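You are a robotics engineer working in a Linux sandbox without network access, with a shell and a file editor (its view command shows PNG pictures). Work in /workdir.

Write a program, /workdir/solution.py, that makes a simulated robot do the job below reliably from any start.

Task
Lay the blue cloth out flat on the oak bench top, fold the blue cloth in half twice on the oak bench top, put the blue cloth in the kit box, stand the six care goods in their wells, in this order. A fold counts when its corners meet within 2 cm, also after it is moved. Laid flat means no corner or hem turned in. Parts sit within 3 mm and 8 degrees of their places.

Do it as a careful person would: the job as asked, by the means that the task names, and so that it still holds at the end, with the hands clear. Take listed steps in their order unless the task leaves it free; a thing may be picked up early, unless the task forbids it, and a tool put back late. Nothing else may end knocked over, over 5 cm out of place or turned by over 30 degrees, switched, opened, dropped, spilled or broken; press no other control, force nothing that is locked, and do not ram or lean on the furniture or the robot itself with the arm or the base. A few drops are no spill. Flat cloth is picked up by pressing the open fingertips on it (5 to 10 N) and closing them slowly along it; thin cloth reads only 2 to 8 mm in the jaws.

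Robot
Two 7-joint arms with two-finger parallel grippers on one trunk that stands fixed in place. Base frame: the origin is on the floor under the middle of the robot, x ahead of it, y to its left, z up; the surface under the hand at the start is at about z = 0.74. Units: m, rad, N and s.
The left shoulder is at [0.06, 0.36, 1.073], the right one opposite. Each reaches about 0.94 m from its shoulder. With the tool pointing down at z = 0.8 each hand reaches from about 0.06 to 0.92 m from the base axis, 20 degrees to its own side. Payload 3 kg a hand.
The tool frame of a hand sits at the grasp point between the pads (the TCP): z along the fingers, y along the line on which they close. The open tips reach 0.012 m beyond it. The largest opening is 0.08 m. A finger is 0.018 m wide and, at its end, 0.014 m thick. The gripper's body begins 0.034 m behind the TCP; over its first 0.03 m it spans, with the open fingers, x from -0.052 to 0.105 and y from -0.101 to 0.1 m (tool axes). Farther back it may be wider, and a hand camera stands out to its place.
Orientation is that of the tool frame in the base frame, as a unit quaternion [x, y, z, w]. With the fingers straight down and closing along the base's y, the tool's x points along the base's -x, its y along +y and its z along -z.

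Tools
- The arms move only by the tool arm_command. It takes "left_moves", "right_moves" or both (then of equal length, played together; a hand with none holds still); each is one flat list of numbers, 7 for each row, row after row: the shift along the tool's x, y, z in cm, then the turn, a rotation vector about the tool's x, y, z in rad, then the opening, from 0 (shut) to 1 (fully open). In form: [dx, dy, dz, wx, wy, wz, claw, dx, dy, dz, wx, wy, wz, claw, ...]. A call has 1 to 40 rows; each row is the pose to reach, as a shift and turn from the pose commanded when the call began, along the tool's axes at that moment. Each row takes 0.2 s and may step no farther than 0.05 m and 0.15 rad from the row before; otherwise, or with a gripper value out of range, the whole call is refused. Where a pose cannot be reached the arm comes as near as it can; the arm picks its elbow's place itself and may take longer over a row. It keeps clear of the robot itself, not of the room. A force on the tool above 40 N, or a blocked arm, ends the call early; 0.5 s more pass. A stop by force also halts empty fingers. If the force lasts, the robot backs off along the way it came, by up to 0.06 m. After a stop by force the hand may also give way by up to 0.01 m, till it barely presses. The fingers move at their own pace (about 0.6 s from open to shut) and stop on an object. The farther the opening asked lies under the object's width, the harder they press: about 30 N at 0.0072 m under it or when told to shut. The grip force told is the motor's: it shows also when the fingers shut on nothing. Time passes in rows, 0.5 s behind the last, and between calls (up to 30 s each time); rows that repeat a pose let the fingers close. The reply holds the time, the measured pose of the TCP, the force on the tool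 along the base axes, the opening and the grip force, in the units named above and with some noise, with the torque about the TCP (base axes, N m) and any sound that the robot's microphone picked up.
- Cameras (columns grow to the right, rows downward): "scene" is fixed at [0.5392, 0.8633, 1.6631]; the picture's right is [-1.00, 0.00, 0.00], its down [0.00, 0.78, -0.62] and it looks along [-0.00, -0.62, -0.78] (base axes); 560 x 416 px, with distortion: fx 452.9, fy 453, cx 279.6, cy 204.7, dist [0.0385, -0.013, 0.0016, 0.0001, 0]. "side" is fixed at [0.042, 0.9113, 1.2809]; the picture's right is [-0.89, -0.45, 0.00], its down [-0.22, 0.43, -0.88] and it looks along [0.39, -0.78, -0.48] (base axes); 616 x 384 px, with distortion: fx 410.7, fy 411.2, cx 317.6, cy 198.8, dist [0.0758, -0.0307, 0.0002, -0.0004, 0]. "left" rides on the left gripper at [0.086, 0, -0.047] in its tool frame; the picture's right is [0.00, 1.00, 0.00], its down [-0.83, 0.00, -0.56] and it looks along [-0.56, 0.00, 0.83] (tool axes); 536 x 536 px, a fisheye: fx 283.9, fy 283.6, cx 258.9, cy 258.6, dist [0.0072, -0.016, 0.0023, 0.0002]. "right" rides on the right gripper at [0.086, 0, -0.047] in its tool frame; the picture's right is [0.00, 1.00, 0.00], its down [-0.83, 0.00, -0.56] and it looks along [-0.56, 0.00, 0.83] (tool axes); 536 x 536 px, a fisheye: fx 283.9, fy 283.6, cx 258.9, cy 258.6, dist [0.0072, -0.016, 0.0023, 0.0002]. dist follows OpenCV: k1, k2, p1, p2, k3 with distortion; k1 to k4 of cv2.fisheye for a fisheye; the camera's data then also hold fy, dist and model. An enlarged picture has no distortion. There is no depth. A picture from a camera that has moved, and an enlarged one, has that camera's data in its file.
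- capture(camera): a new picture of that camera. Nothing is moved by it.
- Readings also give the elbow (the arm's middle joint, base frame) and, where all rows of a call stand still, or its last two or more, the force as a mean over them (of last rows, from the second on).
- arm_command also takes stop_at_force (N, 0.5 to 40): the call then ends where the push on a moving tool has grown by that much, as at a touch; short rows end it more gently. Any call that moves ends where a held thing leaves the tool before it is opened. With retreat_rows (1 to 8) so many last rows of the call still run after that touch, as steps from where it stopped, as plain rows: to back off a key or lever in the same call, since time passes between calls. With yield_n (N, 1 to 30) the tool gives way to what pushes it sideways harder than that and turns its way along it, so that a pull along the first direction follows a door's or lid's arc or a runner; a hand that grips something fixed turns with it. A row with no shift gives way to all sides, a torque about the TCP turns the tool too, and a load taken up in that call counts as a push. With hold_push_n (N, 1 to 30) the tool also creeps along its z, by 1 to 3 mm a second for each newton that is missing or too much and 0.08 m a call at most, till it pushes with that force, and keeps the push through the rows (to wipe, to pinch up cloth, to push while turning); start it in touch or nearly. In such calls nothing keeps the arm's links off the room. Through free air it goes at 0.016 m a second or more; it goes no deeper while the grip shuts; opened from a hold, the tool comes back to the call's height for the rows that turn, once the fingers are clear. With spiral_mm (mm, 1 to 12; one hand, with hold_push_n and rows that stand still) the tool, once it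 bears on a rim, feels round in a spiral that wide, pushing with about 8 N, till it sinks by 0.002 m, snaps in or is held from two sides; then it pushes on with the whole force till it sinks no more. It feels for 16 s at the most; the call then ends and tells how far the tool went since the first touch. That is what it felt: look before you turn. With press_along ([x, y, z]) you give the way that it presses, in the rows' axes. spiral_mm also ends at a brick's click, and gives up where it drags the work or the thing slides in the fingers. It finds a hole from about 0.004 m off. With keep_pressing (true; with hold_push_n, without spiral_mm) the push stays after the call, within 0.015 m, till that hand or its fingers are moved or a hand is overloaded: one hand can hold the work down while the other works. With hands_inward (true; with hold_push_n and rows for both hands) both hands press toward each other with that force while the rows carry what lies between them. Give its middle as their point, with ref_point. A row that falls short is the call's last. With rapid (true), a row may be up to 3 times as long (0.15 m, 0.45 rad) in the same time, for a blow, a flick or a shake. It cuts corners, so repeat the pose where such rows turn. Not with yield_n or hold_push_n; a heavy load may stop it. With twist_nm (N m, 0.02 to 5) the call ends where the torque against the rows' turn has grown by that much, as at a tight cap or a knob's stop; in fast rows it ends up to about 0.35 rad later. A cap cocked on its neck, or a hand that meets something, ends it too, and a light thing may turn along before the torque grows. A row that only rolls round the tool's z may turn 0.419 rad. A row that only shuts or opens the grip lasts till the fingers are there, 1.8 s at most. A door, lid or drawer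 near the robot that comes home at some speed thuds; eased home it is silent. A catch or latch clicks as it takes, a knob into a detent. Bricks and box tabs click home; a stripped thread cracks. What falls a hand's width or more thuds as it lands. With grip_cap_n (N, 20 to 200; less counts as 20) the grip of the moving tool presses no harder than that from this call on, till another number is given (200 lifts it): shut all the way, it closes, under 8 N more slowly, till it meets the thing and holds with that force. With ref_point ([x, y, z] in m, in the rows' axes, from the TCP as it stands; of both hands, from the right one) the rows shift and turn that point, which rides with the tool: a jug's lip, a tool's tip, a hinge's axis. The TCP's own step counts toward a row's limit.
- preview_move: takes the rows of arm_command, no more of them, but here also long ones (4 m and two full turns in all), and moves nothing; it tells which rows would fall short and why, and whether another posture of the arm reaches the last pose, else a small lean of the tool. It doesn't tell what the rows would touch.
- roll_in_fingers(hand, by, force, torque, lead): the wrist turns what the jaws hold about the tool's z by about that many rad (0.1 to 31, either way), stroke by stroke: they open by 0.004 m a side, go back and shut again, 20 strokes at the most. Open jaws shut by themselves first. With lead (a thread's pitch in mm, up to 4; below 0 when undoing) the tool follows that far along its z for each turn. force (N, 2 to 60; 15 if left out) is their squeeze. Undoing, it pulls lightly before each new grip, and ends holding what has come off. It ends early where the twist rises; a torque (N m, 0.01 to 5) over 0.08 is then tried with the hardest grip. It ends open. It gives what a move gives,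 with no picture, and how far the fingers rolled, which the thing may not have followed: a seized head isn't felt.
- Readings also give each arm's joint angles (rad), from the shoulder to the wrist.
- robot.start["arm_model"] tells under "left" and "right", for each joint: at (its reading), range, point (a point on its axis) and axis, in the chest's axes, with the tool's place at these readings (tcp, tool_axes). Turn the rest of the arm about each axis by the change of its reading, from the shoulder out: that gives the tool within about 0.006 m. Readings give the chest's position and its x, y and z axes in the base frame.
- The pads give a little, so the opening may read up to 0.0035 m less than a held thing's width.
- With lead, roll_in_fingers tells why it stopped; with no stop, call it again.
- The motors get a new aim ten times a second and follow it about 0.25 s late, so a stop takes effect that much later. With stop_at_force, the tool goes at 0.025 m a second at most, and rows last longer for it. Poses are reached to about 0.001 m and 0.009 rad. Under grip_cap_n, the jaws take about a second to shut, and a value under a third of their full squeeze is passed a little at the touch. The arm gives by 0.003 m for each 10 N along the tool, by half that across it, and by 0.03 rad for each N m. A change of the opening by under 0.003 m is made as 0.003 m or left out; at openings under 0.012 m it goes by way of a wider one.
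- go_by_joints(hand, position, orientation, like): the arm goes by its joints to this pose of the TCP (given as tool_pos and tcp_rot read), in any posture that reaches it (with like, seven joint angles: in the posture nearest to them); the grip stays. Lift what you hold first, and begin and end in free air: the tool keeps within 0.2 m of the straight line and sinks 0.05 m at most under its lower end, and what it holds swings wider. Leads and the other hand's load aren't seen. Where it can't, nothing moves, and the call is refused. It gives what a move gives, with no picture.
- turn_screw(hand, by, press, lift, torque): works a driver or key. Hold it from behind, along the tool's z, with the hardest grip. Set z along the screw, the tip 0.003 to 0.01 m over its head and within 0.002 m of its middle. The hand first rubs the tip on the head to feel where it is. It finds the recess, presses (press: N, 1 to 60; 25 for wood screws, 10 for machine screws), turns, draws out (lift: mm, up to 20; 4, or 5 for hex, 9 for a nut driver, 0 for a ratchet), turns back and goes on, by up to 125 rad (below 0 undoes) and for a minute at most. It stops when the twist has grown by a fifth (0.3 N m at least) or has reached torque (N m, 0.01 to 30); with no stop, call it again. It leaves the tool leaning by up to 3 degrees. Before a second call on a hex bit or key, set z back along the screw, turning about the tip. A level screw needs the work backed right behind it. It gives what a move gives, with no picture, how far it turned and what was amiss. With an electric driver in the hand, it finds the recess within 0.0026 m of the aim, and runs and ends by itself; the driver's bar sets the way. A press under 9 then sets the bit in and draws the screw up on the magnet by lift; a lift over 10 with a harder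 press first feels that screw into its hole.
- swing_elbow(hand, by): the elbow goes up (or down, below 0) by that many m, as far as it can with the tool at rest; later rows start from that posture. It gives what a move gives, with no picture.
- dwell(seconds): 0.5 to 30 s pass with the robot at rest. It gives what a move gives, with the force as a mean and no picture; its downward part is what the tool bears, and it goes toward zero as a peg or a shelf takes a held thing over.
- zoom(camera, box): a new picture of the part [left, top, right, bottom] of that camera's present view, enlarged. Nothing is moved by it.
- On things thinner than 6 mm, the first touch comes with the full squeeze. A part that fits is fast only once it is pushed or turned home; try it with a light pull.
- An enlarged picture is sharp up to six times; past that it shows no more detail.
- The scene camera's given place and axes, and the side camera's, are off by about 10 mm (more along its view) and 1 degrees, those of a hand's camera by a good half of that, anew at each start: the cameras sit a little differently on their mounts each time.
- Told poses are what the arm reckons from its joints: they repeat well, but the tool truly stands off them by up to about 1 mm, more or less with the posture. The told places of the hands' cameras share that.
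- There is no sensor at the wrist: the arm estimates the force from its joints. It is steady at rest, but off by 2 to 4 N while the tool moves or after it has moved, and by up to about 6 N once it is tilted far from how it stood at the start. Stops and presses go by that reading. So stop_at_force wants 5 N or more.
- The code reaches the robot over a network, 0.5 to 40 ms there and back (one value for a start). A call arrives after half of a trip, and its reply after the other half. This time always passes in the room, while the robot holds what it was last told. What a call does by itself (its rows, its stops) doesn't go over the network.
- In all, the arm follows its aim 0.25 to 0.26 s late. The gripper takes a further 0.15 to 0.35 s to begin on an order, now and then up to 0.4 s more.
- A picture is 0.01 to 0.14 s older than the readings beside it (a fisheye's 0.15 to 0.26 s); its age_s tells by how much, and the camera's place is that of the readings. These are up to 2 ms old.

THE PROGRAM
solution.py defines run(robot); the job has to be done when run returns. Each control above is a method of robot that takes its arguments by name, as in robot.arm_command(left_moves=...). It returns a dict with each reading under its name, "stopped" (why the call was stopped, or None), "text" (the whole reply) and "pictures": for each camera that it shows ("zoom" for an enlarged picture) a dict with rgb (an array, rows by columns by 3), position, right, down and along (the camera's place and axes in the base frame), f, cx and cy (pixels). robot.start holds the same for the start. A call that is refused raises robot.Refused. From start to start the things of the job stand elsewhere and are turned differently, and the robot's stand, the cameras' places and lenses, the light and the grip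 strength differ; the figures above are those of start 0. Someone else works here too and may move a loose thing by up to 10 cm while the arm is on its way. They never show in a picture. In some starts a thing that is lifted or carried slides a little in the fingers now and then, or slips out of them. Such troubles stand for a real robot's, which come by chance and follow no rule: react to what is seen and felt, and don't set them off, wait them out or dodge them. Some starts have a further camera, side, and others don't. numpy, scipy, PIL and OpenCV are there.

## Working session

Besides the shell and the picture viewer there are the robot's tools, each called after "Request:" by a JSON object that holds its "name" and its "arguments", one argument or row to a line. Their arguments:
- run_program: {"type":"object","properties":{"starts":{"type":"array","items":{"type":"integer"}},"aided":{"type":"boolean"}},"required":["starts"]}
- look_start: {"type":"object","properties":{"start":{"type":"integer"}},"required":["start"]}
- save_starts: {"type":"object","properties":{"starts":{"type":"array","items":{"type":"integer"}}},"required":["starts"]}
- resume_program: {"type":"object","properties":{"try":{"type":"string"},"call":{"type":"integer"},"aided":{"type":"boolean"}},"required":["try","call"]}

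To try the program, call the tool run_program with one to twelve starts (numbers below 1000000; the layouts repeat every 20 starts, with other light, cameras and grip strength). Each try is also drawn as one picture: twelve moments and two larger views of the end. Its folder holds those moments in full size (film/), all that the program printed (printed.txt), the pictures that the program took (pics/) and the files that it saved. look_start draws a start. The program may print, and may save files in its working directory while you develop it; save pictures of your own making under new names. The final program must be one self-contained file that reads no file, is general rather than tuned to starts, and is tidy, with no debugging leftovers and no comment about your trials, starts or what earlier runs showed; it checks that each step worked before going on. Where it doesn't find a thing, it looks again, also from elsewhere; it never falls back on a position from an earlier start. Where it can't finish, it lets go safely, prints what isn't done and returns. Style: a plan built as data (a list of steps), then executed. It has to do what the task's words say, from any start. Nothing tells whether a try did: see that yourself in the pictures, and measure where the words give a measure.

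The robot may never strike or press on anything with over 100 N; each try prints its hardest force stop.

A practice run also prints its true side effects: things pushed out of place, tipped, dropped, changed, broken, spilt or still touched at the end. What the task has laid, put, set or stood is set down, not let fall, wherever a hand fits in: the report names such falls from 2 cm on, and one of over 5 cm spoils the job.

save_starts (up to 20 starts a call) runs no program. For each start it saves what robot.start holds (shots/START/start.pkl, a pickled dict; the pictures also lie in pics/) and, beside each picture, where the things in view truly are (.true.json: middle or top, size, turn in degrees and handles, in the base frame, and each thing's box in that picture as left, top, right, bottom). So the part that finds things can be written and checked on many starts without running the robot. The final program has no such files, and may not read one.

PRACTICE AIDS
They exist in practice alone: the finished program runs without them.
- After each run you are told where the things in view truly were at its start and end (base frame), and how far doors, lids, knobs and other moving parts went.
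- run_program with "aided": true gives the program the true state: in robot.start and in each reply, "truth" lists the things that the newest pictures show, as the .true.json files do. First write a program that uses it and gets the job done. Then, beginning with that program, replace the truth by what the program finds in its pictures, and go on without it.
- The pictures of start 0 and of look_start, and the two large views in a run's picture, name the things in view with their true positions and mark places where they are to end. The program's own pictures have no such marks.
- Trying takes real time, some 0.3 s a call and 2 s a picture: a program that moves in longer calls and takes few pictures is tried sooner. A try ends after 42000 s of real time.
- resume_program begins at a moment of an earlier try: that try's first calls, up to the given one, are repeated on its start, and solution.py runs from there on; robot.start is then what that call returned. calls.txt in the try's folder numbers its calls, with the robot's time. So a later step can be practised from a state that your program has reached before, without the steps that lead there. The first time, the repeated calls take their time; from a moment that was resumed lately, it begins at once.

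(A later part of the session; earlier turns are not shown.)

```bash
cd /workdir && cat src/g_cloth.py
```

```text
# ---------------------------------------------------------------- handling the cloth

TOUCH_Z = BENCH_Z + TIP + 0.006     # of the TCP, just short of pressing on the cloth
PINCH_GAP = 0.044
PINCH_FORCE = 7


class Cloth:
    """Looks at the cloth, spreads it, folds it and carries it."""

    def __init__(self, arms, room):
        self.arms, self.room = arms, room
        self.shape = None
        self.tried = []

    def outline_in(self, view, grain=0.001):
        room = self.room
        low, high = room.edges[[0, 2]] + 0.003, room.edges[[1, 3]] - 0.003
        plan = view.plan(low, high, BENCH_Z + 0.002, grain)
        blue = ((warmth(plan) < -0.02) & (plan[..., 1] > plan[..., 0])).astype(np.uint8)
        box = room.bay + turned([(-0.1, -0.1), (-0.1, 0.1), (0.21, 0.1), (0.21, -0.1)], room.box_heading())
        in_box = cv2.fillConvexPoly(np.zeros_like(blue), np.int32((box - low)[:, ::-1] / grain), 1)
        blue &= (in_box == 0) | (plan[..., 1] > 1.28 * plan[..., 0] + 3)
        found = outlines(cv2.morphologyEx(blue, cv2.MORPH_OPEN, np.ones((3, 3))), low, grain)
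        outline, area = max(found, key=lambda f: f[1], default=(None, 0.0))
        return Shape(outline) if area > 0.004 else None

    def aside(self, hand):
        """Where a hand waits while the other one works on the cloth."""
        x, y = self.room.work
        return Pose(x - 0.08, y + 0.44 * SIDE[hand], 0.98, -SIDE[hand] * np.pi / 2)

    def see(self):
        """Finds the cloth's outline from above; looks from elsewhere if it is not under the camera."""
        arms, work = self.arms, self.room.work
        around = work if self.shape else work + [0, 0.15]
        for shift in ((0, 0), (0, 0.25), (0.1, 0.1), (-0.1, 0.1)):
            hand = "left" if around[1] > work[1] + 0.05 else "right"
            above = view_pose(around - [0, 0.02 * SIDE[hand]], -SIDE[hand] * np.pi / 2, 0.38, 0.45)
            arms.travel({h: within_reach(h, above) if h == hand else self.aside(h) for h in HANDS}, rest=1)
            self.shape = self.outline_in(arms.look(hand))
            arms.look("left" if hand == "right" else "right")
            if self.shape and norm(self.shape.middle - around) < 0.13:
                return self.shape
            around = self.shape.middle if self.shape else work + shift
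        raise Trouble("the cloth is not to be seen")

    # ------------------------------------------------------------ pinching and laying

    def pinch_poses(self, hand, xy, ridge, gap, swings=(0,)):
        """Poses that pinch up a ridge of about this heading at xy, the plainest first, with their cost."""
        middle, options = middle_yaw(hand, xy), []
        for flip, swing, pitch in product((0, np.pi), swings, (0, -0.15, 0.15, -0.3, 0.3, 0.45)):
            pose = pitched(xy, TOUCH_Z, wrap(ridge + flip + swing, middle), pitch, gap)
            if in_reach(hand, pose) and self.room.clearance(pose) > 0.004 and (hand, *np.round(xy, 2)) not in self.tried:
                options.append((0.5 * abs(swing) + abs(pitch) + 0.03 * abs(pose.yaw - middle), pose))
        return sorted(options)

    def pinch_pair(self, spots, swings=(0,), turn=0.0):
        """Poses for both hands that leave room between the arms, and their cost; None if there are none."""
        options = [[(cost, pose, arm_balls(hand, pose)) for cost, pose in self.pinch_poses(hand, *spot, swings)
                    if abs(pose.yaw + turn - middle_yaw(hand, self.room.work + [0, 0.12 * SIDE[hand]])) < 2.3]
                   for hand, spot in zip(HANDS, spots)]
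        for left, right in sorted(product(*options), key=lambda pair: pair[0][0] + pair[1][0]):
            if room_between(left[2], right[2]) > 0.029:
                return left[0] + right[0], dict(left=left[1], right=right[1])
        return None

    def come_down(self, poses):
        """Brings the fingertips to just over the cloth, two hands from outside; an idle hand steps aside."""
        arms = self.arms
        middle = np.mean([xy_of(p) for p in poses.values()], axis=0)
        ways = {h: arms.route(h, self.aside(h)) for h in HANDS}
        for hand, pose in poses.items():
            outside, above = (within_reach(hand, shifted(pose, k * (xy_of(pose) - middle), 0.09)) for k in (0.25, 0))
            ways[hand] = arms.route(hand, outside._replace(z=CLEAR_Z)) + [above, pose._replace(z=pose.z + 0.012)]
        arms.go(ways)
        arms.go({h: [p] for h, p in poses.items()}, step=0.012)

    def pinch(self, poses, drifts=None, force=PINCH_FORCE):
        """Presses the open fingertips on the cloth and shuts them slowly, drifting so that no hem is strained."""
        arms = self.arms
        self.come_down(poses)
        arms.move({h: [shifted(p, drifts[h] * k if drifts else (0, 0))._replace(gap=p.gap * (1 - k))
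                       for k in np.linspace(0, 1, 9)] for h, p in poses.items()}, lead=3, rest=4, hold_push_n=force)
        arms.move({h: [shifted(arms.pose(h), (0, 0), 0.03)] for h in poses}, lead=1)
        log('pinched',{h:arms.gap(h) for h in poses})
        self.check_hold(poses)

    def check_hold(self, hands):
        if min(map(self.arms.gap, hands)) < 0.0007:
            raise Trouble("the cloth is not in the fingers")

    def press_and_slide(self, slides, gap):
        """Presses lightly on the cloth while the hands slide and the fingers open to this gap; then lifts them."""
        arms = self.arms
        poses = {h: arms.pose(h) for h in slides}
        arms.move({h: [shifted(p, slides[h] * k)._replace(gap=p.gap + (gap - p.gap) * k) for k in np.linspace(0, 1, 6)]
                   for h, p in poses.items()}, lead=3, rest=2, hold_push_n=5)
        arms.go({h: [within_reach(h, shifted(arms.pose(h), (0, 0), 0.08))] for h in slides})

    def carry(self, poses, stations):
        """Takes two hands as a pair through stations (middle, height, turn so far, width)."""
        across = xy_of(poses["left"]) - xy_of(poses["right"])
        ways = {hand: [] for hand in HANDS}
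        for (middle, z, turn, width), hand in product(stations, HANDS):
            pose = poses[hand]
            xy = middle + SIDE[hand] * width / 2 * unit(heading(across) + turn)
            ways[hand].append(within_reach(hand, Pose(*xy, z, pose.yaw + turn, *turned(pose[4:6], turn), 0.0)))
        return ways

    # ------------------------------------------------------------ spreading

    def spot_at(self, vertex):
        inset = np.clip(0.027 / np.tan(vertex.angle / 2), 0.02, 0.035)
        return vertex.xy + inset * unit(vertex.inward), vertex.inward, PINCH_GAP

    def best_pair(self, shape):
        """The poses for the two vertices that are most worth holding, or None."""
        pairs = [(pair_merit(shape, a, b), a, b) for a, b in permutations(shape.vertices, 2)
                 if norm(a.xy - b.xy) > 0.13 and abs(wrap(heading(a.xy - b.xy) - np.pi / 2)) < 1.45]
        best = (-np.inf, None)
        for merit, a, b in sorted(pairs, key=lambda pair: -pair[0]):
            if merit < best[0]:
                break
            spots = [self.spot_at(a), self.spot_at(b)]
            turn = wrap(np.pi / 2 - heading(spots[0][0] - spots[1][0]))
            found = self.pinch_pair(spots, (0, -0.4, 0.4, -0.8, 0.8), turn)
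            log('  pair',round(merit,2),a.xy,b.xy,round(a.squareness,2),round(b.squareness,2),found and round(found[0],2))
            if found and merit - 0.5 * found[0] - 0.2 * abs(turn) > best[0]:
                best = (merit - 0.5 * found[0] - 0.2 * abs(turn), found[1])
        return best[1] if best[0] > max((pair[0] for pair in pairs), default=0) - 1.5 else None

    def tow(self, shape):
        """Drags the cloth to the middle of the work square with the left hand."""
        arms, way = self.arms, self.room.work - shape.middle
        ahead = shape.points[np.argmax((shape.points - shape.middle) @ way
                                       - 3 * np.abs(cross(shape.points - shape.middle, way)))]
        share = 0.7 if shape.area > 0.4 * CLOTH_SIDE ** 2 else 0.1
        options = self.pinch_poses("left", shape.middle + share * (ahead - shape.middle), heading(way), 0.06,
                                   (0, -0.5, 0.5, -1.0, 1.0))
        if not options:
            raise Trouble("the cloth is out of reach")
        self.pinch({"left": options[0][1]})
        there = within_reach("left", shifted(arms.pose("left"), way))
        arms.go({"left": [there, there._replace(z=TOUCH_Z + 0.012)]})
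        arms.set_gap(["left"], 0.05)

    def stretch_and_lay(self, shape, poses):
        """Hangs the cloth from both hands, draws it taut and lays it down behind them."""
        arms, work = self.arms, self.room.work
        across = xy_of(poses["left"]) - xy_of(poses["right"])
        turn = wrap(np.pi / 2 - heading(across))
        forward = np.sign(cross(across, shape.middle - xy_of(poses["right"])))
        give = {h: PINCH_GAP / 2 * abs(cross(unit(p.yaw), across)) / norm(across) for h, p in poses.items()}
        self.pinch(poses, {h: -SIDE[h] * give[h] * across / norm(across) * (norm(across) > 0.2) for h in HANDS})
        left, right = (xy_of(arms.pose(h)) for h in HANDS)
        middle, width = (left + right) / 2, norm(left - right)
        end = work + [forward * (CLOTH_SIDE / 2 - 0.03), 0]
        start, top = end - [forward * 0.30, -0.02], BENCH_Z + 0.31
        arms.go(self.carry(poses, [(middle + (start - middle) * k ** 2, 0.84 + (top - 0.84) * k ** 0.5, turn * k, width)
                                   for k in np.linspace(0.1, 1, 5)]))
        arms.move(self.carry(poses, [(start, top, turn, 0.35)]), step=0.005, stop_at_force=6)
        width = norm(xy_of(arms.pose("left")) - xy_of(arms.pose("right")))
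        log('stretched',round(width,3),arms.force('left'),arms.force('right'),[arms.gap(h) for h in HANDS])
        end[1] += max(0.0, width - 0.25) * 0.7
        arms.go(self.carry(poses, [(start + (end - start) * k, TOUCH_Z + (top - TOUCH_Z) * height, turn, width)
                                   for k, height in ((0.3, 0.66), (0.6, 0.33), (0.9, 0.05), (1, 0))]), step=0.035)
        self.press_and_slide({h: np.array([forward * 0.015, SIDE[h] * give[h]]) for h in HANDS}, PINCH_GAP)

    def pull_diagonal(self, shape, inset=0.03, beyond=0.006, gap=0.026):
        """Presses on the ends of the slacker diagonal and draws them apart, which takes the pleats out."""
        i = int(np.argmin(shape.spans(2)[:2]))
        left, right = sorted((shape.corners[i].xy, shape.corners[i + 2].xy), key=lambda xy: -xy[1])
        outward = unit(heading(left - right))
        found = self.pinch_pair([(left - inset * outward, heading(outward), gap), (right + inset * outward, heading(outward), gap)],
                                (0, -0.4, 0.4, -0.8, 0.8))
        if not found:
            raise Trouble("the cloth's corners are out of reach")
        self.come_down(found[1])
        slack = max(CLOTH_SIDE * np.sqrt(2) - norm(left - right), 0.0)
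        self.press_and_slide({h: SIDE[h] * outward * (slack / 2 + beyond) for h in HANDS}, gap)

    def is_flat(self, shape):
        return (shape.shows_four_corners() and shape.spans(1).min() > CLOTH_SIDE - 0.013
                and shape.spans(2).min() > np.sqrt(2) * CLOTH_SIDE - 0.015 and shape.area > 0.93 * CLOTH_SIDE ** 2)

    # ------------------------------------------------------------ folding

    def slip_off(self, hands, way):
        """Opens the fingers a little and wipes the pinched ridge over as they leave."""
        arms = self.arms
        arms.set_gap(hands, 0.03)
        arms.go({h: [shifted(arms.pose(h), way * 0.03, 0.02), within_reach(h, shifted(arms.pose(h), way * 0.05, 0.08))]
                 for h in hands}, step=0.02)

    def fold_across(self, shape, gap=PINCH_GAP):
        """Lifts the middle line with both hands and lays the two hanging halves down together."""
        arms, work = self.arms, self.room.work
        across = max(shape.sides, key=lambda side: abs(side[1]))
        across = across * np.sign(across[1]) * (1 - 0.044 / norm(across))
        found = self.pinch_pair([(shape.centre + SIDE[h] * across / 2, heading(across), gap) for h in HANDS])
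        if not found:
            raise Trouble("the cloth's middle line is out of reach")
        poses, turn, width = found[1], wrap(np.pi / 2 - heading(across)), norm(across)
        self.pinch(poses)
        top, start, end = BENCH_Z + CLOTH_SIDE / 2 + 0.02, work + [0.10, 0], work - [0.10, 0]
        arms.go(self.carry(poses, [(shape.centre, top, 0, width), (start, top, turn, width)]), step=0.025, rest=2)
        self.check_hold(HANDS)
        arms.call("capture", camera="scene")
        arms.go(self.carry(poses, [(end + [0.02, 0], TOUCH_Z + 0.012, turn, width), (end, TOUCH_Z + 0.004, turn, width)]),
                step=0.025)
        self.slip_off(HANDS, unit(np.pi))

    def hang_and_lay(self, pose, end, way, drop):
        """Lifts what the right hand pinches until it hangs, and lays it down along `way`, ending at `end`."""
        arms = self.arms
        top = end.z + drop
        start = shifted(end, -way * (drop + 0.02), drop)
        arms.go({"right": [within_reach("right", p._replace(z=top, gap=0.0)) for p in (pose, start)]}, step=0.025, rest=2)
        self.check_hold(["right"])
        arms.call("capture", camera="scene")
        arms.look("right")
        arms.go({"right": [shifted(end, -way * 0.02, 0.008), end]}, step=0.025)
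        self.slip_off(["right"], way)

    def fold_along(self, shape, gap=0.06):
        """Lifts the strip by its middle with the right hand and lays the two hanging halves down together."""
        options = self.pinch_poses("right", shape.centre, heading(shape.sides[0]), gap)
        if not options:
            raise Trouble("the middle of the strip is out of reach")
        pose = options[0][1]
        self.pinch({"right": pose})
        way = unit(wrap(heading(shape.sides[1]), np.pi / 2, np.pi))
        self.hang_and_lay(pose, shifted(pose, way * 0.07, 0.007)._replace(gap=0.0), way, CLOTH_SIDE / 2)
        self.spine = way

    def stow(self, shape, gap=0.05):
        """Takes the pack by its spine and lays it in the box."""
        room = self.room
        side = max(shape.sides, key=lambda side: abs(side @ self.spine))
        side = side * np.sign(side @ self.spine)
        outward = unit(heading(side))
        options = self.pinch_poses("right", shape.centre + side / 2 - 0.022 * outward, heading(side), gap)
        if not options:
            raise Trouble("the pack's spine is out of reach")
        pose = options[0][1]
        self.pinch({"right": pose})
        way = unit(wrap(room.box_heading(), heading(side), np.pi / 2))
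        end = pitched(room.bay + way * (norm(side) / 2 - 0.022), TOUCH_Z + 0.012,
                      pose.yaw + wrap(heading(way) - heading(side)), 0, 0.0)
        arms, drop = self.arms, norm(side)
        start = shifted(end, -way * (drop - 0.01), drop - 0.02)
        arms.go({"right": [within_reach("right", p._replace(z=BENCH_Z + drop + 0.05, gap=0.0)) for p in (pose, start)]}, step=0.025, rest=2)
        self.check_hold(["right"])
        arms.call("capture", camera="scene")
        arms.look("right")
        arms.go({"right": [start, end]}, step=0.02)
        arms.set_gap(["right"], 0.04)
        arms.go({"right": [shifted(arms.pose("right"), (0, 0), 0.1)]})
```

```bash
cd /workdir && cat dev/hooks.py dev/res.py dev/fold.py dev/e10.py dev/e11.py; cat build.sh lg.sh
```

```text
# ================= development hooks
import time as _time, pickle as _pickle
_T0=_time.time(); _N=[0,0]; _ARMS=[None]; TAG=['']
def log(*a):
    with open('log.txt','a') as f, np.printoptions(precision=4,suppress=True,linewidth=200): print(*a,file=f)
def truth(name):
    for t in _ARMS[0].readings.get('truth') or []:
        if t['name']==name: return t
_TR={}
_call=Arms.call
def _logged(self,control,**kw):
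    _ARMS[0]=self
    try: r=_call(self,control,**kw)
    except Trouble as e:
        log('REFUSED',control,e); raise
    _N[0]+=1
    for t in r.get('truth') or []: _TR[t['name']]=t
    if control in('capture','zoom'):
        _N[1]+=1; cam=kw['camera']; c=truth('blue cloth')
        _pickle.dump({'pic':r['pictures'][cam if control=='capture' else 'zoom'],'cloth':c,'mount':self.mount.get(cam),'truth':r.get('truth'),'st':{k:v for k,v in self.readings.items() if k not in('pictures','text','truth')}},open(f'snap{_N[1]:03d}_{TAG[0]}_{cam}.pkl','wb'))
        log(f'#{_N[0]} snap{_N[1]} {cam} {TAG[0]}',(c.get('own_corners'),c.get('lies_open'),c.get('top_z')) if c else '')
    else:
        hs=[h for h in HANDS if h+'_moves' in kw or kw.get('hand')==h]
        n=max([len(kw.get(h+'_moves',[]))//7 for h in HANDS])
        msg=f"#{_N[0]} {control if control!='arm_command' else ''} n={n} {({k:v for k,v in kw.items() if 'moves' not in k}) or ''} real={_time.time()-_T0:.0f} clk={r.get('clock')}"
        if control=='preview_move': msg+=' '+r['text']
        else:
            for h in hs: msg+=f" {h[0].upper()}={np.round(self.pose(h)[:6],4).tolist()} F={r.get(h+'_force')} o={r.get(h+'_opening')} g={r.get(h+'_gripper_force')}"
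            if r.get('stopped'): msg+=' STOP '+str(r['stopped'])[:200]
            extra=[l for l in r['text'].split('\n') if any(w in l for w in('short','reach','sound','heard','limit','left the')) and not r.get('stopped')]
            if extra: msg+='\nTEXT '+' | '.join(extra)[:400]
        log(msg)
    return r
Arms.call=_logged
_STARTS={(0.6581,0.2306):0,(0.4804,0.0669):1,(0.483,0.0473):2,(0.5956,0.2632):3,(0.676,0.1743):4,(0.5148,0.1834):5,(0.4802,0.0689):6,(0.5914,0.1984):7,(0.4807,0.2654):8,(0.5423,0.1109):9,(0.6035,0.1539):10,(0.6719,0.0375):11,(0.5235,0.2892):12,(0.5981,0.2269):13,(0.5152,0.0684):14,(0.603,0.1384):15,(0.4085,-0.0387):16,(0.4698,0.2728):17,(0.6165,0.19):18,(0.4077,0.0501):19}
def start_id(robot):
    p=np.array(robot.start['left_tool_pos'][:2]); return min(_STARTS.items(),key=lambda kv:np.linalg.norm(p-kv[0]))[1]
def thing(robot,name):
    return [t for t in robot.start['truth'] if t['name']==name][0]

def report(tag,s=None):
    t=_TR['blue cloth']; c=np.array(t['own_corners'])
    log('SHAPE',tag,*(('area',round(s.area/CLOTH_SIDE**2,3),'frame',np.int32(norm(np.array(s.sides))*1000),'miss',int(s.missing*1000),*((np.int32(s.spans(1)*1000),np.int32(s.spans(2)[:2]*1000)) if s.shows_four_corners() else ())) if s else ()),'| open',t['lies_open'],'top',t['top_z'],np.int32([1000*norm(c[i]-c[j]) for i,j in((0,1),(1,2),(2,3),(3,0),(0,2),(1,3))]),np.int32(np.round((c-c.mean(0))[:,:2]*1000)).tolist())
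def rebuild(robot,base,gaps=None):
    import glob,re
    a=Arms(robot); room=Room(a); d=f'/workdir/runs/{base}'
    for h in HANDS: a.mount[h]=_pickle.load(open(sorted(glob.glob(f'{d}/snap*see*_{h}.pkl'))[-1],'rb'))['mount']
    l=[l for l in open(d+'/log.txt') if l.startswith('edges')][0]; v=np.array(list(map(float,re.findall(r'-?\d+\.\d*',l))))
    room.edges,room.bay,room.work=v[:4],v[4:6],v[6:8]; a.walls=(v[1]+.005,v[2]-.005)
    room.wells={g:room.bay+[0,-.145] for g in GOODS}
    for f in sorted(glob.glob(f'{d}/snap*.pkl')):
        for t in _pickle.load(open(f,'rb'))['truth'] or []: _TR[t['name']]=t
    room.goods={g:np.array(_TR[g.name]['centre'][:2]) for g in GOODS}
    C=Cloth(a,room); C.shape=True
    a.asked_gap={h:a.gap(h) if a.gap(h)>.01 else 0.0 for h in HANDS}
    return a,room,C
def variant():
    import fcntl
    with open('/workdir/queue.txt','r+') as f:
        fcntl.flock(f,fcntl.LOCK_EX); L=f.read().strip().split('\n'); f.seek(0); f.truncate(); f.write('\n'.join(L[1:]))
    log('VARIANT',L[0]); return eval('dict('+L[0]+')')
def fold(self,centre,across,pair_end,facing,end,gap,force=7,sweep=.13,low=.105,wipe=True):
    arms=self.arms; turn=wrap(pair_end-heading(across)); width=norm(across); way=unit(facing)
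    found=self.pinch_pair([(centre+SIDE[h]*across/2,heading(across),gap) for h in HANDS])
    if not found: raise Trouble('no pair')
    poses=found[1]; log('FOLD',[np.array(p) for p in poses.values()],turn)
    self.pinch(poses,force=force)
    top=BENCH_Z+.165; start=end-way*(sweep+.12)
    arms.go(self.carry(poses,[(centre,top,0,width)]+[(centre+(start-centre)*k,top,turn*k,width) for k in(.33,.67,1)]),step=.025,rest=2)
    self.check_hold(HANDS)
    arms.look('left'); c=np.array(_TR['blue cloth']['own_corners']); log('hang',np.int32(np.c_[turned(c[:,:2]-start,-facing),c[:,2]-top]*1000).tolist())
    arms.go(self.carry(poses,[(start,BENCH_Z+.15,turn,width),(end-.12*way,BENCH_Z+low,turn,width),(end-.015*way,TOUCH_Z+.012,turn,width),(end,TOUCH_Z+.003,turn,width)]),step=.025)
    if wipe: self.slip_off(HANDS,way)
    else:
        arms.set_gap(HANDS,.02); arms.go({h:[within_reach(h,shifted(arms.pose(h),SIDE[h]*.03*unit(pair_end),.08))] for h in HANDS},step=.02)
    self.spine=(end,facing)
def midline(s):
    c=np.array([v.xy for v in s.corners]); m=(c+np.roll(c,-1,0))/2
    across=max((m[0]-m[2],m[1]-m[3]),key=lambda d:abs(d[1])); return c.mean(0),across*np.sign(across[1])*(1-.044/norm(across))
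def drag(self,lift=.055,back=.012,ahead=.04,tip=.003):
    arms,room=self.arms,self.room; R='right'; xy,facing=self.spine; way=unit(facing); gap=back+ahead
    pose=min((p for c,p in self.pinch_poses(R,xy+way*(ahead-back)/2,facing+np.pi/2,gap)),key=lambda p:abs(pitch_of(p))+.01*abs(p.yaw))
    pose=pose._replace(z=BENCH_Z+TIP+tip); self.come_down({R:pose})
    arms.go({R:[shifted(pose,(xy-xy_of(pose))*k)._replace(gap=gap*(1-k)) for k in np.linspace(0,1,7)]},rest=3); log('regrip',arms.gap(R)); arms.look(R)
    self.check_hold([R]); pose=arms.pose(R); into=unit(room.box_heading()); turn=wrap(room.box_heading()-facing)
    at=lambda d,z,k=1:Pose(*(room.bay+into*d),z,pose.yaw+turn*k,0,0,0.)
    z=BENCH_Z+TIP+lift
    arms.go({R:[shifted(pose,way*.03,.015),at(-.17,z),at(-.06,z)]},step=.02); arms.look(R); arms.call('capture',camera='scene')
    arms.go({R:[at(-.01,z),at(.04,BENCH_Z+TIP+.016),at(.052,BENCH_Z+TIP+.011)]},step=.02)
    arms.set_gap([R],.018); arms.go({R:[shifted(arms.pose(R),(0,0),.1)]},step=.02)
def strip_line(s,toward):
    c=np.array([v.xy for v in s.corners]); m=(c+np.roll(c,-1,0))/2
    across=min((m[0]-m[2],m[1]-m[3]),key=norm); return c.mean(0),across*np.sign(across@toward)
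def fold_one(self,centre,across,facing,end,gap,force=7,sweep=.16,low=.095,stroke=0,roll=0):
    arms=self.arms; R='right'; way=unit(facing); turn=wrap(facing+np.pi/2-heading(across),0,np.pi)
    pose=self.pinch_poses(R,centre,heading(across),gap)[0][1]; log('FOLD1',np.array(pose),turn)
    self.pinch({R:pose},force=force); top=BENCH_Z+.165; start=end-way*(sweep+.12)
    at=lambda xy,z,k=1:within_reach(R,Pose(*xy,z,pose.yaw+turn*k,0,0,0.))
    arms.go({R:[at(centre,top,0),at(start,top)]},step=.025,rest=2)
    arms.look(R); c=np.array(_TR['blue cloth']['own_corners']); log('hang',np.int32(np.c_[turned(c[:,:2]-start,-facing),c[:,2]-top]*1000).tolist())
    lean=lambda p,k:p._replace(lean_x=p.lean_x-way[0]*k,lean_y=p.lean_y-way[1]*k)
    if roll:
        h=BENCH_Z+.103*np.sin(roll)-.034*np.cos(roll)+.012
        arms.go({R:[at(start,BENCH_Z+.15),lean(at(end-.12*way,BENCH_Z+low),roll),lean(at(end-.02*way,h),roll),lean(at(end,h),roll)]},step=.025)
        arms.set_gap([R],.016); arms.go({R:[shifted(arms.pose(R),way*.02,.005),shifted(arms.pose(R),way*.05,.05)]},step=.015); self.spine=(end,facing); return
    arms.go({R:[at(start,BENCH_Z+.15),at(end-.12*way,BENCH_Z+low),at(end-.015*way,TOUCH_Z+.012),at(end,TOUCH_Z+.003)]},step=.025)
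    arms.set_gap([R],.02)
    if stroke:
        arms.move({R:[shifted(arms.pose(R),way*stroke)]},step=.003,lead=7,hold_push_n=4)
    arms.go({R:[shifted(arms.pose(R),(0,0),.08)]},step=.02); self.spine=(end,facing)
def drag2(self,s,deep=.022,gap=.034,force=6,lift=.055):
    arms,room=self.arms,self.room; R='right'; into=unit(room.box_heading())
    c=np.array([v.xy for v in s.corners]); a,b=c[np.argsort(-c@into)[:2]]; way=unit(wrap(heading(a-b)+np.pi/2,heading(into),np.pi))
    edge=s.points[np.abs(cross(s.points-(a+b)/2,way))<.01]; edge=edge[np.argmax(edge@way)]; line=(a+b)/2+way*((edge-(a+b)/2)@way-deep)
    pose=self.pinch_poses(R,line+way*gap/2,heading(way)+np.pi/2,gap)[0][1]
    self.pinch({R:pose._replace(z=pose.z+.004)},{R:-way*gap/2},force); arms.look(R)
    pose=arms.pose(R); turn=wrap(heading(into)-heading(way))
    at=lambda d,z,k=1:Pose(*(room.bay+into*d),z,pose.yaw+turn*k,0,0,0.)
    z=BENCH_Z+TIP+lift
    arms.go({R:[shifted(pose,way*.03,.005),at(-.17,z),at(-.06,z),at(-.02,z),at(.03,BENCH_Z+TIP+.016),at(.044,BENCH_Z+TIP+.011)]},step=.02)
    arms.set_gap([R],.024); arms.go({R:[shifted(arms.pose(R),(0,0),.1)]},step=.02)
def run(robot):
    V=variant(); a,room,C=rebuild(robot,'011_start2'); work=room.work; hd=np.radians(30)
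    TAG[0]='pre'; s=C.see(); report('f1',s); centre,across=strip_line(s,unit(hd)); TAG[0]='f2'
    if V.get('one'): fold_one(C,centre+V.get('off',0)*across/norm(across),across,-np.pi/2,np.array([room.bay[0],work[1]-.06]),V['gap'],V['force'],**V.get('f',{}))
    else: fold(C,centre,across*.106/norm(across),hd,hd-np.pi/2,np.array([room.bay[0]-.02,work[1]-.03]),V['gap'],V['force'],wipe=False)
    log('CALL',_N[0]); TAG[0]='see_f2'; s=C.see(); report('f2',s)
    if s.area>.29*CLOTH_SIDE**2: return
    TAG[0]='box'; drag2(C,s,**V.get("d",{})); TAG[0]='see_box'; a.travel({'right':view_pose(room.bay,0,.3,.4)}); a.look('right'); report('box')
def run(robot):
    V=variant(); a,room,C=rebuild(robot,'011_start2'); R='right'; hd=np.radians(30)
    TAG[0]='pre'; s=C.see(); centre,across=strip_line(s,unit(hd)); TAG[0]='p'
    def hems(tag):
        a.look(R); c=np.array(_TR['blue cloth']['own_corners']); u=turned(c[:,:2]-centre,-heading(across))*1000
        log(tag,'gap',a.gap(R),'inner',np.round(u[[0,1],1]),'delta',np.round(np.abs(u[[0,1],1])-np.abs(u[[3,2],1])-[.4,6.3]),'lat',np.round(u[[0,1,3,2],0]),'z',np.int32((c[[0,1,3,2],2]-a.pose(R).z)*1000),'F',a.force(R)[2])
    pose=C.pinch_poses(R,centre+V['off']*across/norm(across),heading(across),V.get('g0',.072))[0][1]
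    if unit(pose.yaw)@across>0: pose=pose._replace(yaw=wrap(pose.yaw+np.pi,middle_yaw(R,centre)))
    C.come_down({R:pose}); a.move({R:[pose]},rest=5,hold_push_n=9)
    for g1 in V['gaps']:
        p=pose._replace(z=a.pose(R).z); g0=a.asked_gap[R]
        a.move({R:[p._replace(gap=g0+(g1-g0)*k) for k in np.linspace(0,1,4)]},lead=2,rest=5,hold_push_n=9); hems(g1)
    if V.get('up'):
        a.move({R:[shifted(a.pose(R),(0,0),V['up'])]},step=.006,rest=1); hems('up'); a.set_gap([R],0.); hems('shut')
    for z in(.80,.84,.905):
        a.move({R:[a.pose(R)._replace(z=z)]},step=.02,rest=2); hems(z)
#!/bin/sh
cd /workdir; F=""; for n in "$@"; do F="$F dev/$n.py"; done; cat src/[a-y]*.py dev/hooks.py $F > solution.py; python3 -c "import solution"
#!/bin/sh
# lg.sh RUN START : non-call lines of a log
grep -v '^#\|^left_\|^right_\|^left\|^righ' runs/$1_start$2/log.txt | sed 's/np.float64//g; s/Pose(.*yaw=(\(.\{5\}\).*lean_x=(\(.\{5\}\).*lean_y=(\(.\{5\}\).*gap[^)]*)/yaw \1 \2 \3/' | cut -c1-${3:-170}
```

```bash
cd /workdir && cat src/b_bench.py src/c_find.py src/d_shape.py
```

```text
# ---------------------------------------------------------------- the bench, and the cameras' mounts

OUTWARD = np.array([[-1.0, 0.0], [1.0, 0.0], [0.0, -1.0], [0.0, 1.0]])     # near, far, right, left edge


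def rough_edges(views):
    """How far the oak top extends along each outward direction."""
    extents = []
    for view in views:
        rows, columns = np.nonzero(largest_blob(warmth(view.colour) > 0.16))
        if len(rows) > 2000:
            places = view.places(np.c_[columns, rows], BENCH_Z)
            places = places[norm(places - view.origin[:2]) < 0.7]
            extents.append(np.percentile(places @ OUTWARD.T, 99.9, axis=0))
    if len(extents) < 4:
        raise Trouble("the bench top is not in view")
    return np.sort(extents, axis=0)[-2]


def edge_pixels(view, edges, k):
    """Pixels that lie on one edge of the bench top."""
    out, along = OUTWARD[k], OUTWARD[3 if k < 2 else 1]
    low, high = (-edges[2], edges[3]) if k < 2 else (-edges[0], edges[1])
    across = edges[k] + np.arange(-0.04, 0.04, 0.0005)
    points = np.arange(low + 0.02, high - 0.02, 0.005)[:, None, None] * along + across[:, None] * out
    strip = view.sample(view.colour, at_height(points, BENCH_Z))
    drop = -cv2.Sobel(cv2.GaussianBlur(strip[..., 0] - strip[..., 2], (0, 0), 2), -1, 1, 0)
    at = 20 + np.argmax(drop[:, 20:-20], axis=1)
    line = np.arange(len(at))
    pixels = view.pixels(at_height(points[line, at], BENCH_Z))
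    near = norm(points[line, at] - view.origin[:2]) < 2.2 * (view.origin[2] - BENCH_Z)
    good = ((warmth(strip[line, at - 16]) > 0.18) & (warmth(strip[line, at + 16]) < 0.12)
            & (norm(pixels - view.centre) < 0.53 * len(view.colour)) & near
            & (pixels.min(1) > 8) & (pixels.max(1) < len(view.colour) - 8)
            & (view.origin[:2] @ out < edges[k] - 0.02))
    return pixels[good]


def calibrate(views):
    """The error of each hand camera's mount, and the bench's edges, from views at several yaws."""
    edges = rough_edges([v for hand in HANDS for v in views[hand]])
    seen = [(view, k, edge_pixels(view, edges, k)) for hand in HANDS for view in views[hand] for k in range(4)]

    def misses(x):
        for hand, mount in zip(HANDS, x[:12].reshape(2, 6)):
            for view in views[hand]:
                view.remount(mount)
        outward = OUTWARD @ np.array([unit(x[16]), unit(x[16] + np.pi / 2)])
        off = [x[:12] / 0.01]
        for view, k, pixels in seen:
            normal = at_height(outward[k] * (view.origin[2] - BENCH_Z), x[12 + k] - view.origin[:2] @ outward[k])
            off.append(view.rays(pixels) @ normal * view.focal[0] / norm(normal))
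        return np.concatenate(off)

    x = start = np.r_[np.zeros(12), edges, 0.0]
    for tolerance in (6.0, 1.5, 0.5):
        x = least_squares(misses, x, bounds=(start - 0.05, start + 0.05), loss="cauchy", f_scale=tolerance,
                          x_scale=0.01).x
    if np.median(np.abs(misses(x))) > 1.0:
        raise Trouble("the bench's edges do not agree between the views")
    return dict(zip(HANDS, x[:12].reshape(2, 6))), x[12:16] * [-1, 1, -1, 1]


# ---------------------------------------------------------------- finding the wells and the goods

INSERT_Z = 0.7635
WELL_FLOOR_Z = 0.744
WELL_PLAY = 0.0015              # a well is this much wider than its good

# hues in degrees; band: how far up the body has those hues; crown: width of the top face
Good = namedtuple("Good", "name hues saturation band width height crown")
GOODS = [
    Good("pink polish jar", (327, 357), 0.22, 0.042, 0.038, 0.042, 0.038),
    Good("green silk reel", (100, 146), 0.30, 0.042, 0.025, 0.046, 0.025),
    Good("purple pearl vial", (265, 325), 0.25, 0.038, 0.016, 0.050, 0.016),
    Good("yellow wax stick", (42, 56), 0.62, 0.042, 0.020, 0.056, 0.020),
    Good("red dusting brush", (-8, 20), 0.55, 0.030, 0.014, 0.057, 0.011),
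    Good("teal wash bottle", (153, 200), 0.30, 0.054, 0.031, 0.070, 0.020),
]


def find_wells(view, low, high, grain=0.0004):
    """The empty wells in a part of the bench, narrowest first, as rows of x, y and width."""
    plan = view.plan(low, high, INSERT_Z, grain)
    grey = plan.mean(-1)
    size = int(0.044 / grain) | 1
    rim = cv2.blur(cv2.morphologyEx(grey, cv2.MORPH_CLOSE, np.ones((size, size))), (15, 15))
    dark = (grey < 0.76 * rim).astype(np.uint8)
    _, labels, stats, centres = cv2.connectedComponentsWithStats(dark)
    wells = []
    for (_, _, w, h, area), centre in zip(stats[1:], centres[1:]):
        width = 2 * grain * np.sqrt(area / np.pi)
        if 0.011 < width < 0.048 and 0.62 < area / max(w, h) ** 2 < 0.86:
            xy = low + grain * centre[::-1]
            xy, width, cream = fit_well(view, xy, width)
            if cream:
                wells.append([*xy, width])
    return np.array(sorted(wells, key=lambda well: well[2])).reshape(-1, 3)


def fit_well(view, xy, width):
    """Fits a circle to where a well's dark meets the cream insert."""
    spokes = unit(np.linspace(0, 2 * np.pi, 48, endpoint=False)).T
    radii = width / 2 + np.arange(-0.003, 0.004, 0.0001)
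    fan = view.sample(view.colour, at_height(xy + spokes[:, None] * radii[:, None], INSERT_Z))
    rise = cv2.Sobel(cv2.blur(fan.mean(-1), (7, 1)), -1, 1, 0)
    rim = xy + spokes * radii[np.argmax(rise, axis=1), None]
    fit = least_squares(lambda c: norm(rim - c[:2]) - c[2], [*xy, width / 2], loss="cauchy", f_scale=0.0003).x
    around = fan[:, -1]
    cream = (np.abs(warmth(around) - 0.08) < 0.08) & (around[:, 1] > 0.91 * around[:, 0]) & (around[:, 1] > 55)
    round_ = np.median(np.abs(norm(rim - fit[:2]) - fit[2])) < 0.0008
    return fit[:2], 2 * fit[2], round_ and cream.mean() > 0.75


def refine_mount(views, sightings, mount):
    """Improves a camera's mount until the six wells fall on the same places in all its views."""
    pixels = [view.pixels(at_height(wells[:, :2], INSERT_Z)) for view, wells in zip(views, sightings)]

    def places(trial):
        for view in views:
            view.remount(trial)
        return np.array([view.places(uv, INSERT_Z) for view, uv in zip(views, pixels)])

    def misses(trial):
        found = places(trial)
        height = np.mean([view.origin[2] for view in views]) - INSERT_Z
        return np.r_[(found - found.mean(0)).ravel() / (0.001 * height), (trial - mount) / 0.003]

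    better = least_squares(misses, mount, loss="soft_l1", x_scale=0.003).x
    return better, places(better).mean(0)


def hue_mask(view, good):
    hue, saturation, value = np.moveaxis(cv2.cvtColor(view.colour, cv2.COLOR_RGB2HSV), -1, 0)
    low, high = good.hues
    return ((hue - low) % 360 < high - low) & (saturation > good.saturation) & (value > 30)


def sightings_of(view, good):
    """Patches of a good's hue and about its size: the pixel at the middle of each, and how well it fits."""
    mask = cv2.morphologyEx(hue_mask(view, good).astype(np.uint8), cv2.MORPH_CLOSE, np.ones((3, 3)))
    _, _, stats, centres = cv2.connectedComponentsWithStats(mask)
    found = []
    for area, pixel in zip(stats[1:, cv2.CC_STAT_AREA], centres[1:]):
        ray = view.rays(pixel)
        if area >= 10 and ray[2] < -0.3:
            distance = (BENCH_Z + good.band / 2 - view.origin[2]) / ray[2]
            shown = good.width * good.band * norm(ray[:2]) - np.pi / 4 * ray[2] * (
                good.width ** 2 - (good.crown ** 2 if good.band < good.height else 0))
            ratio = area * (distance / view.focal[0]) ** 2 / max(shown, 1e-4)
            if 0.2 < ratio < 2.0:
                found.append((pixel, min(ratio, 1 / ratio)))
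    return found


def find_good(views, good, edges):
    """Where most views see this good on the right hand's part of the bench, or None."""
    votes = np.array([[*view.places(pixel, BENCH_Z + good.band / 2), fit]
                      for view in views for pixel, fit in sightings_of(view, good)]).reshape(-1, 3)
    votes = votes[(votes[:, :2] > edges[[0, 2]]).all(1) & (votes[:, :2] < edges[[1, 3]]).all(1)]
    votes = votes[norm(votes[:, :2] - SHOULDER["right"][:2]) < 0.9]
    if not len(votes):
        return None
    weights = votes[:, 2] * (norm(votes[:, None, :2] - votes[:, :2]) < 0.02)
    return np.average(votes[:, :2], axis=0, weights=weights[np.argmax(weights.sum(1))])


def fit_crown(view, good, xy, span=0.008, grain=0.00025):
    """The middle of a standing good's top face near xy, and how clearly its rim shows."""
    half = span + good.crown / 2 + 0.002
    plan = np.log(view.plan(xy - half, xy + half, BENCH_Z + good.height, grain) + 10)
    plan = np.dstack([plan.mean(-1), 2 * (plan - plan.mean(-1, keepdims=True))])
    slope = [cv2.GaussianBlur(cv2.Sobel(plan, -1, *d), (0, 0), 1.5) / (8000 * grain) for d in ((0, 1), (1, 0))]
    cells = int(2 * span / grain)
    score = np.zeros((cells, cells), np.float32)
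    for u in unit(np.linspace(0, 2 * np.pi, 60, endpoint=False)).T:
        i, j = np.round((half - span + u * good.crown / 2) / grain).astype(int)
        score += np.sqrt(norm((u[0] * slope[0] + u[1] * slope[1])[i:i + cells, j:j + cells])) / 60
    best = np.unravel_index(np.argmax(score), score.shape)
    return xy - span + grain * np.array(best), float(score[best])


# ---------------------------------------------------------------- the cloth's outline

CLOTH_SIDE = 0.285
STEP = 0.002                    # between the points of an outline

# inward: heading of the bisector; squareness: near 1 for a right angle with straight legs
Vertex = namedtuple("Vertex", "index xy inward angle squareness")


def cross(a, b):
    return a[..., 0] * b[..., 1] - a[..., 1] * b[..., 0]


class Shape:
    """The outline of the cloth from above, counter-clockwise."""

    def __init__(self, outline):
        ring = np.vstack([outline, outline[:1]])
        run = np.r_[0, np.cumsum(norm(np.diff(ring, axis=0)))]
        points = np.array([np.interp(np.arange(0, run[-1], STEP), run, column) for column in ring.T]).T
        area = cross(points, np.roll(points, -1, 0)).sum() / 2
        self.points, self.area = points[::int(np.sign(area))], abs(area)
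        moments = cv2.moments(np.float32(self.points))
        self.middle = np.array([moments["m10"], moments["m01"]]) / moments["m00"]
        frame = cv2.boxPoints(cv2.minAreaRect(np.float32(self.points * 1000))) / 1000
        self.centre = frame.mean(0)
        self.sides = sorted((frame[1] - frame[0], frame[2] - frame[1]), key=norm)
        self.missing = norm(frame[:, None] - self.points).min(1).max()      # of the worst corner of the frame
        self.vertices = self.find_vertices()
        self.corners = [max(self.vertices, key=lambda v: v.xy @ (corner - self.centre), default=None) for corner in frame]

    def stretch(self, first, last):
        return self.points[np.arange(first, last + 1) % len(self.points)]

    def find_vertices(self, leg=14):
        ahead, behind = (np.roll(self.points, k, 0) - self.points for k in (-leg, leg))
        angle = np.arctan2(cross(ahead, behind), (ahead * behind).sum(1)) % (2 * np.pi)
        sharpest = np.min([np.roll(angle, k) for k in range(-leg, leg + 1)], axis=0)
        vertices = []
        for i in np.flatnonzero((angle == sharpest) & (angle < 2.4)):
            legs = [self.stretch(i + 2, i + 25), self.stretch(i - 25, i - 2)[::-1]]
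            opening = (heading(legs[1][-1] - legs[1][0]) - heading(legs[0][-1] - legs[0][0])) % (2 * np.pi)
            squareness = np.exp(-((opening - np.pi / 2) / 0.35) ** 2 - (max(map(bulge, legs)) / 0.005) ** 2)
            vertices.append(Vertex(i, self.points[i], heading(ahead[i]) + angle[i] / 2, angle[i], squareness))
        return vertices

    def bulge_between(self, a, b):
        """How far the outline strays from the straight line between two vertices, on the nearer way round."""
        i, j = sorted((a.index, b.index))
        return min(bulge(self.stretch(i, j)), bulge(self.stretch(j, i + len(self.points))))

    def spans(self, apart):
        """The lengths between corners that are so many apart: 1 for the hems, 2 for the diagonals."""
        places = np.array([corner.xy for corner in self.corners])
        return norm(places - np.roll(places, -apart, 0))

    def shows_four_corners(self):
        return (self.area > 0.62 * CLOTH_SIDE ** 2 and len(self.vertices) >= 4 and self.spans(1).min() > 0.17
                and all(corner.angle < 2.0 for corner in self.corners))

    def is_oblong(self, short, long, within):
        """Whether it fills a rectangle of this size out to its corners."""
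        size = norm(np.array(self.sides))
        return bool(np.abs(size - [short, long]).max() < within and self.missing < within + 0.004
                    and self.area > (size[0] - within) * (size[1] - within))


def bulge(points):
    chord = points[-1] - points[0]
    return np.abs(cross(points - points[0], chord)).max() / max(norm(chord), 1e-6)


def pair_merit(shape, a, b):
    """How likely two vertices are the ends of one hem."""
    length = norm(a.xy - b.xy)
    hem = np.exp(-(shape.bulge_between(a, b) / 0.025) ** 2 - ((length - CLOTH_SIDE + 0.005) / 0.03) ** 2)
    pointed = sum(min(2.4 - vertex.angle, 0.8) for vertex in (a, b))
    return a.squareness + b.squareness + 2 * hem + 0.5 * pointed + 2 * (1 - abs(length / CLOTH_SIDE - 1))
```

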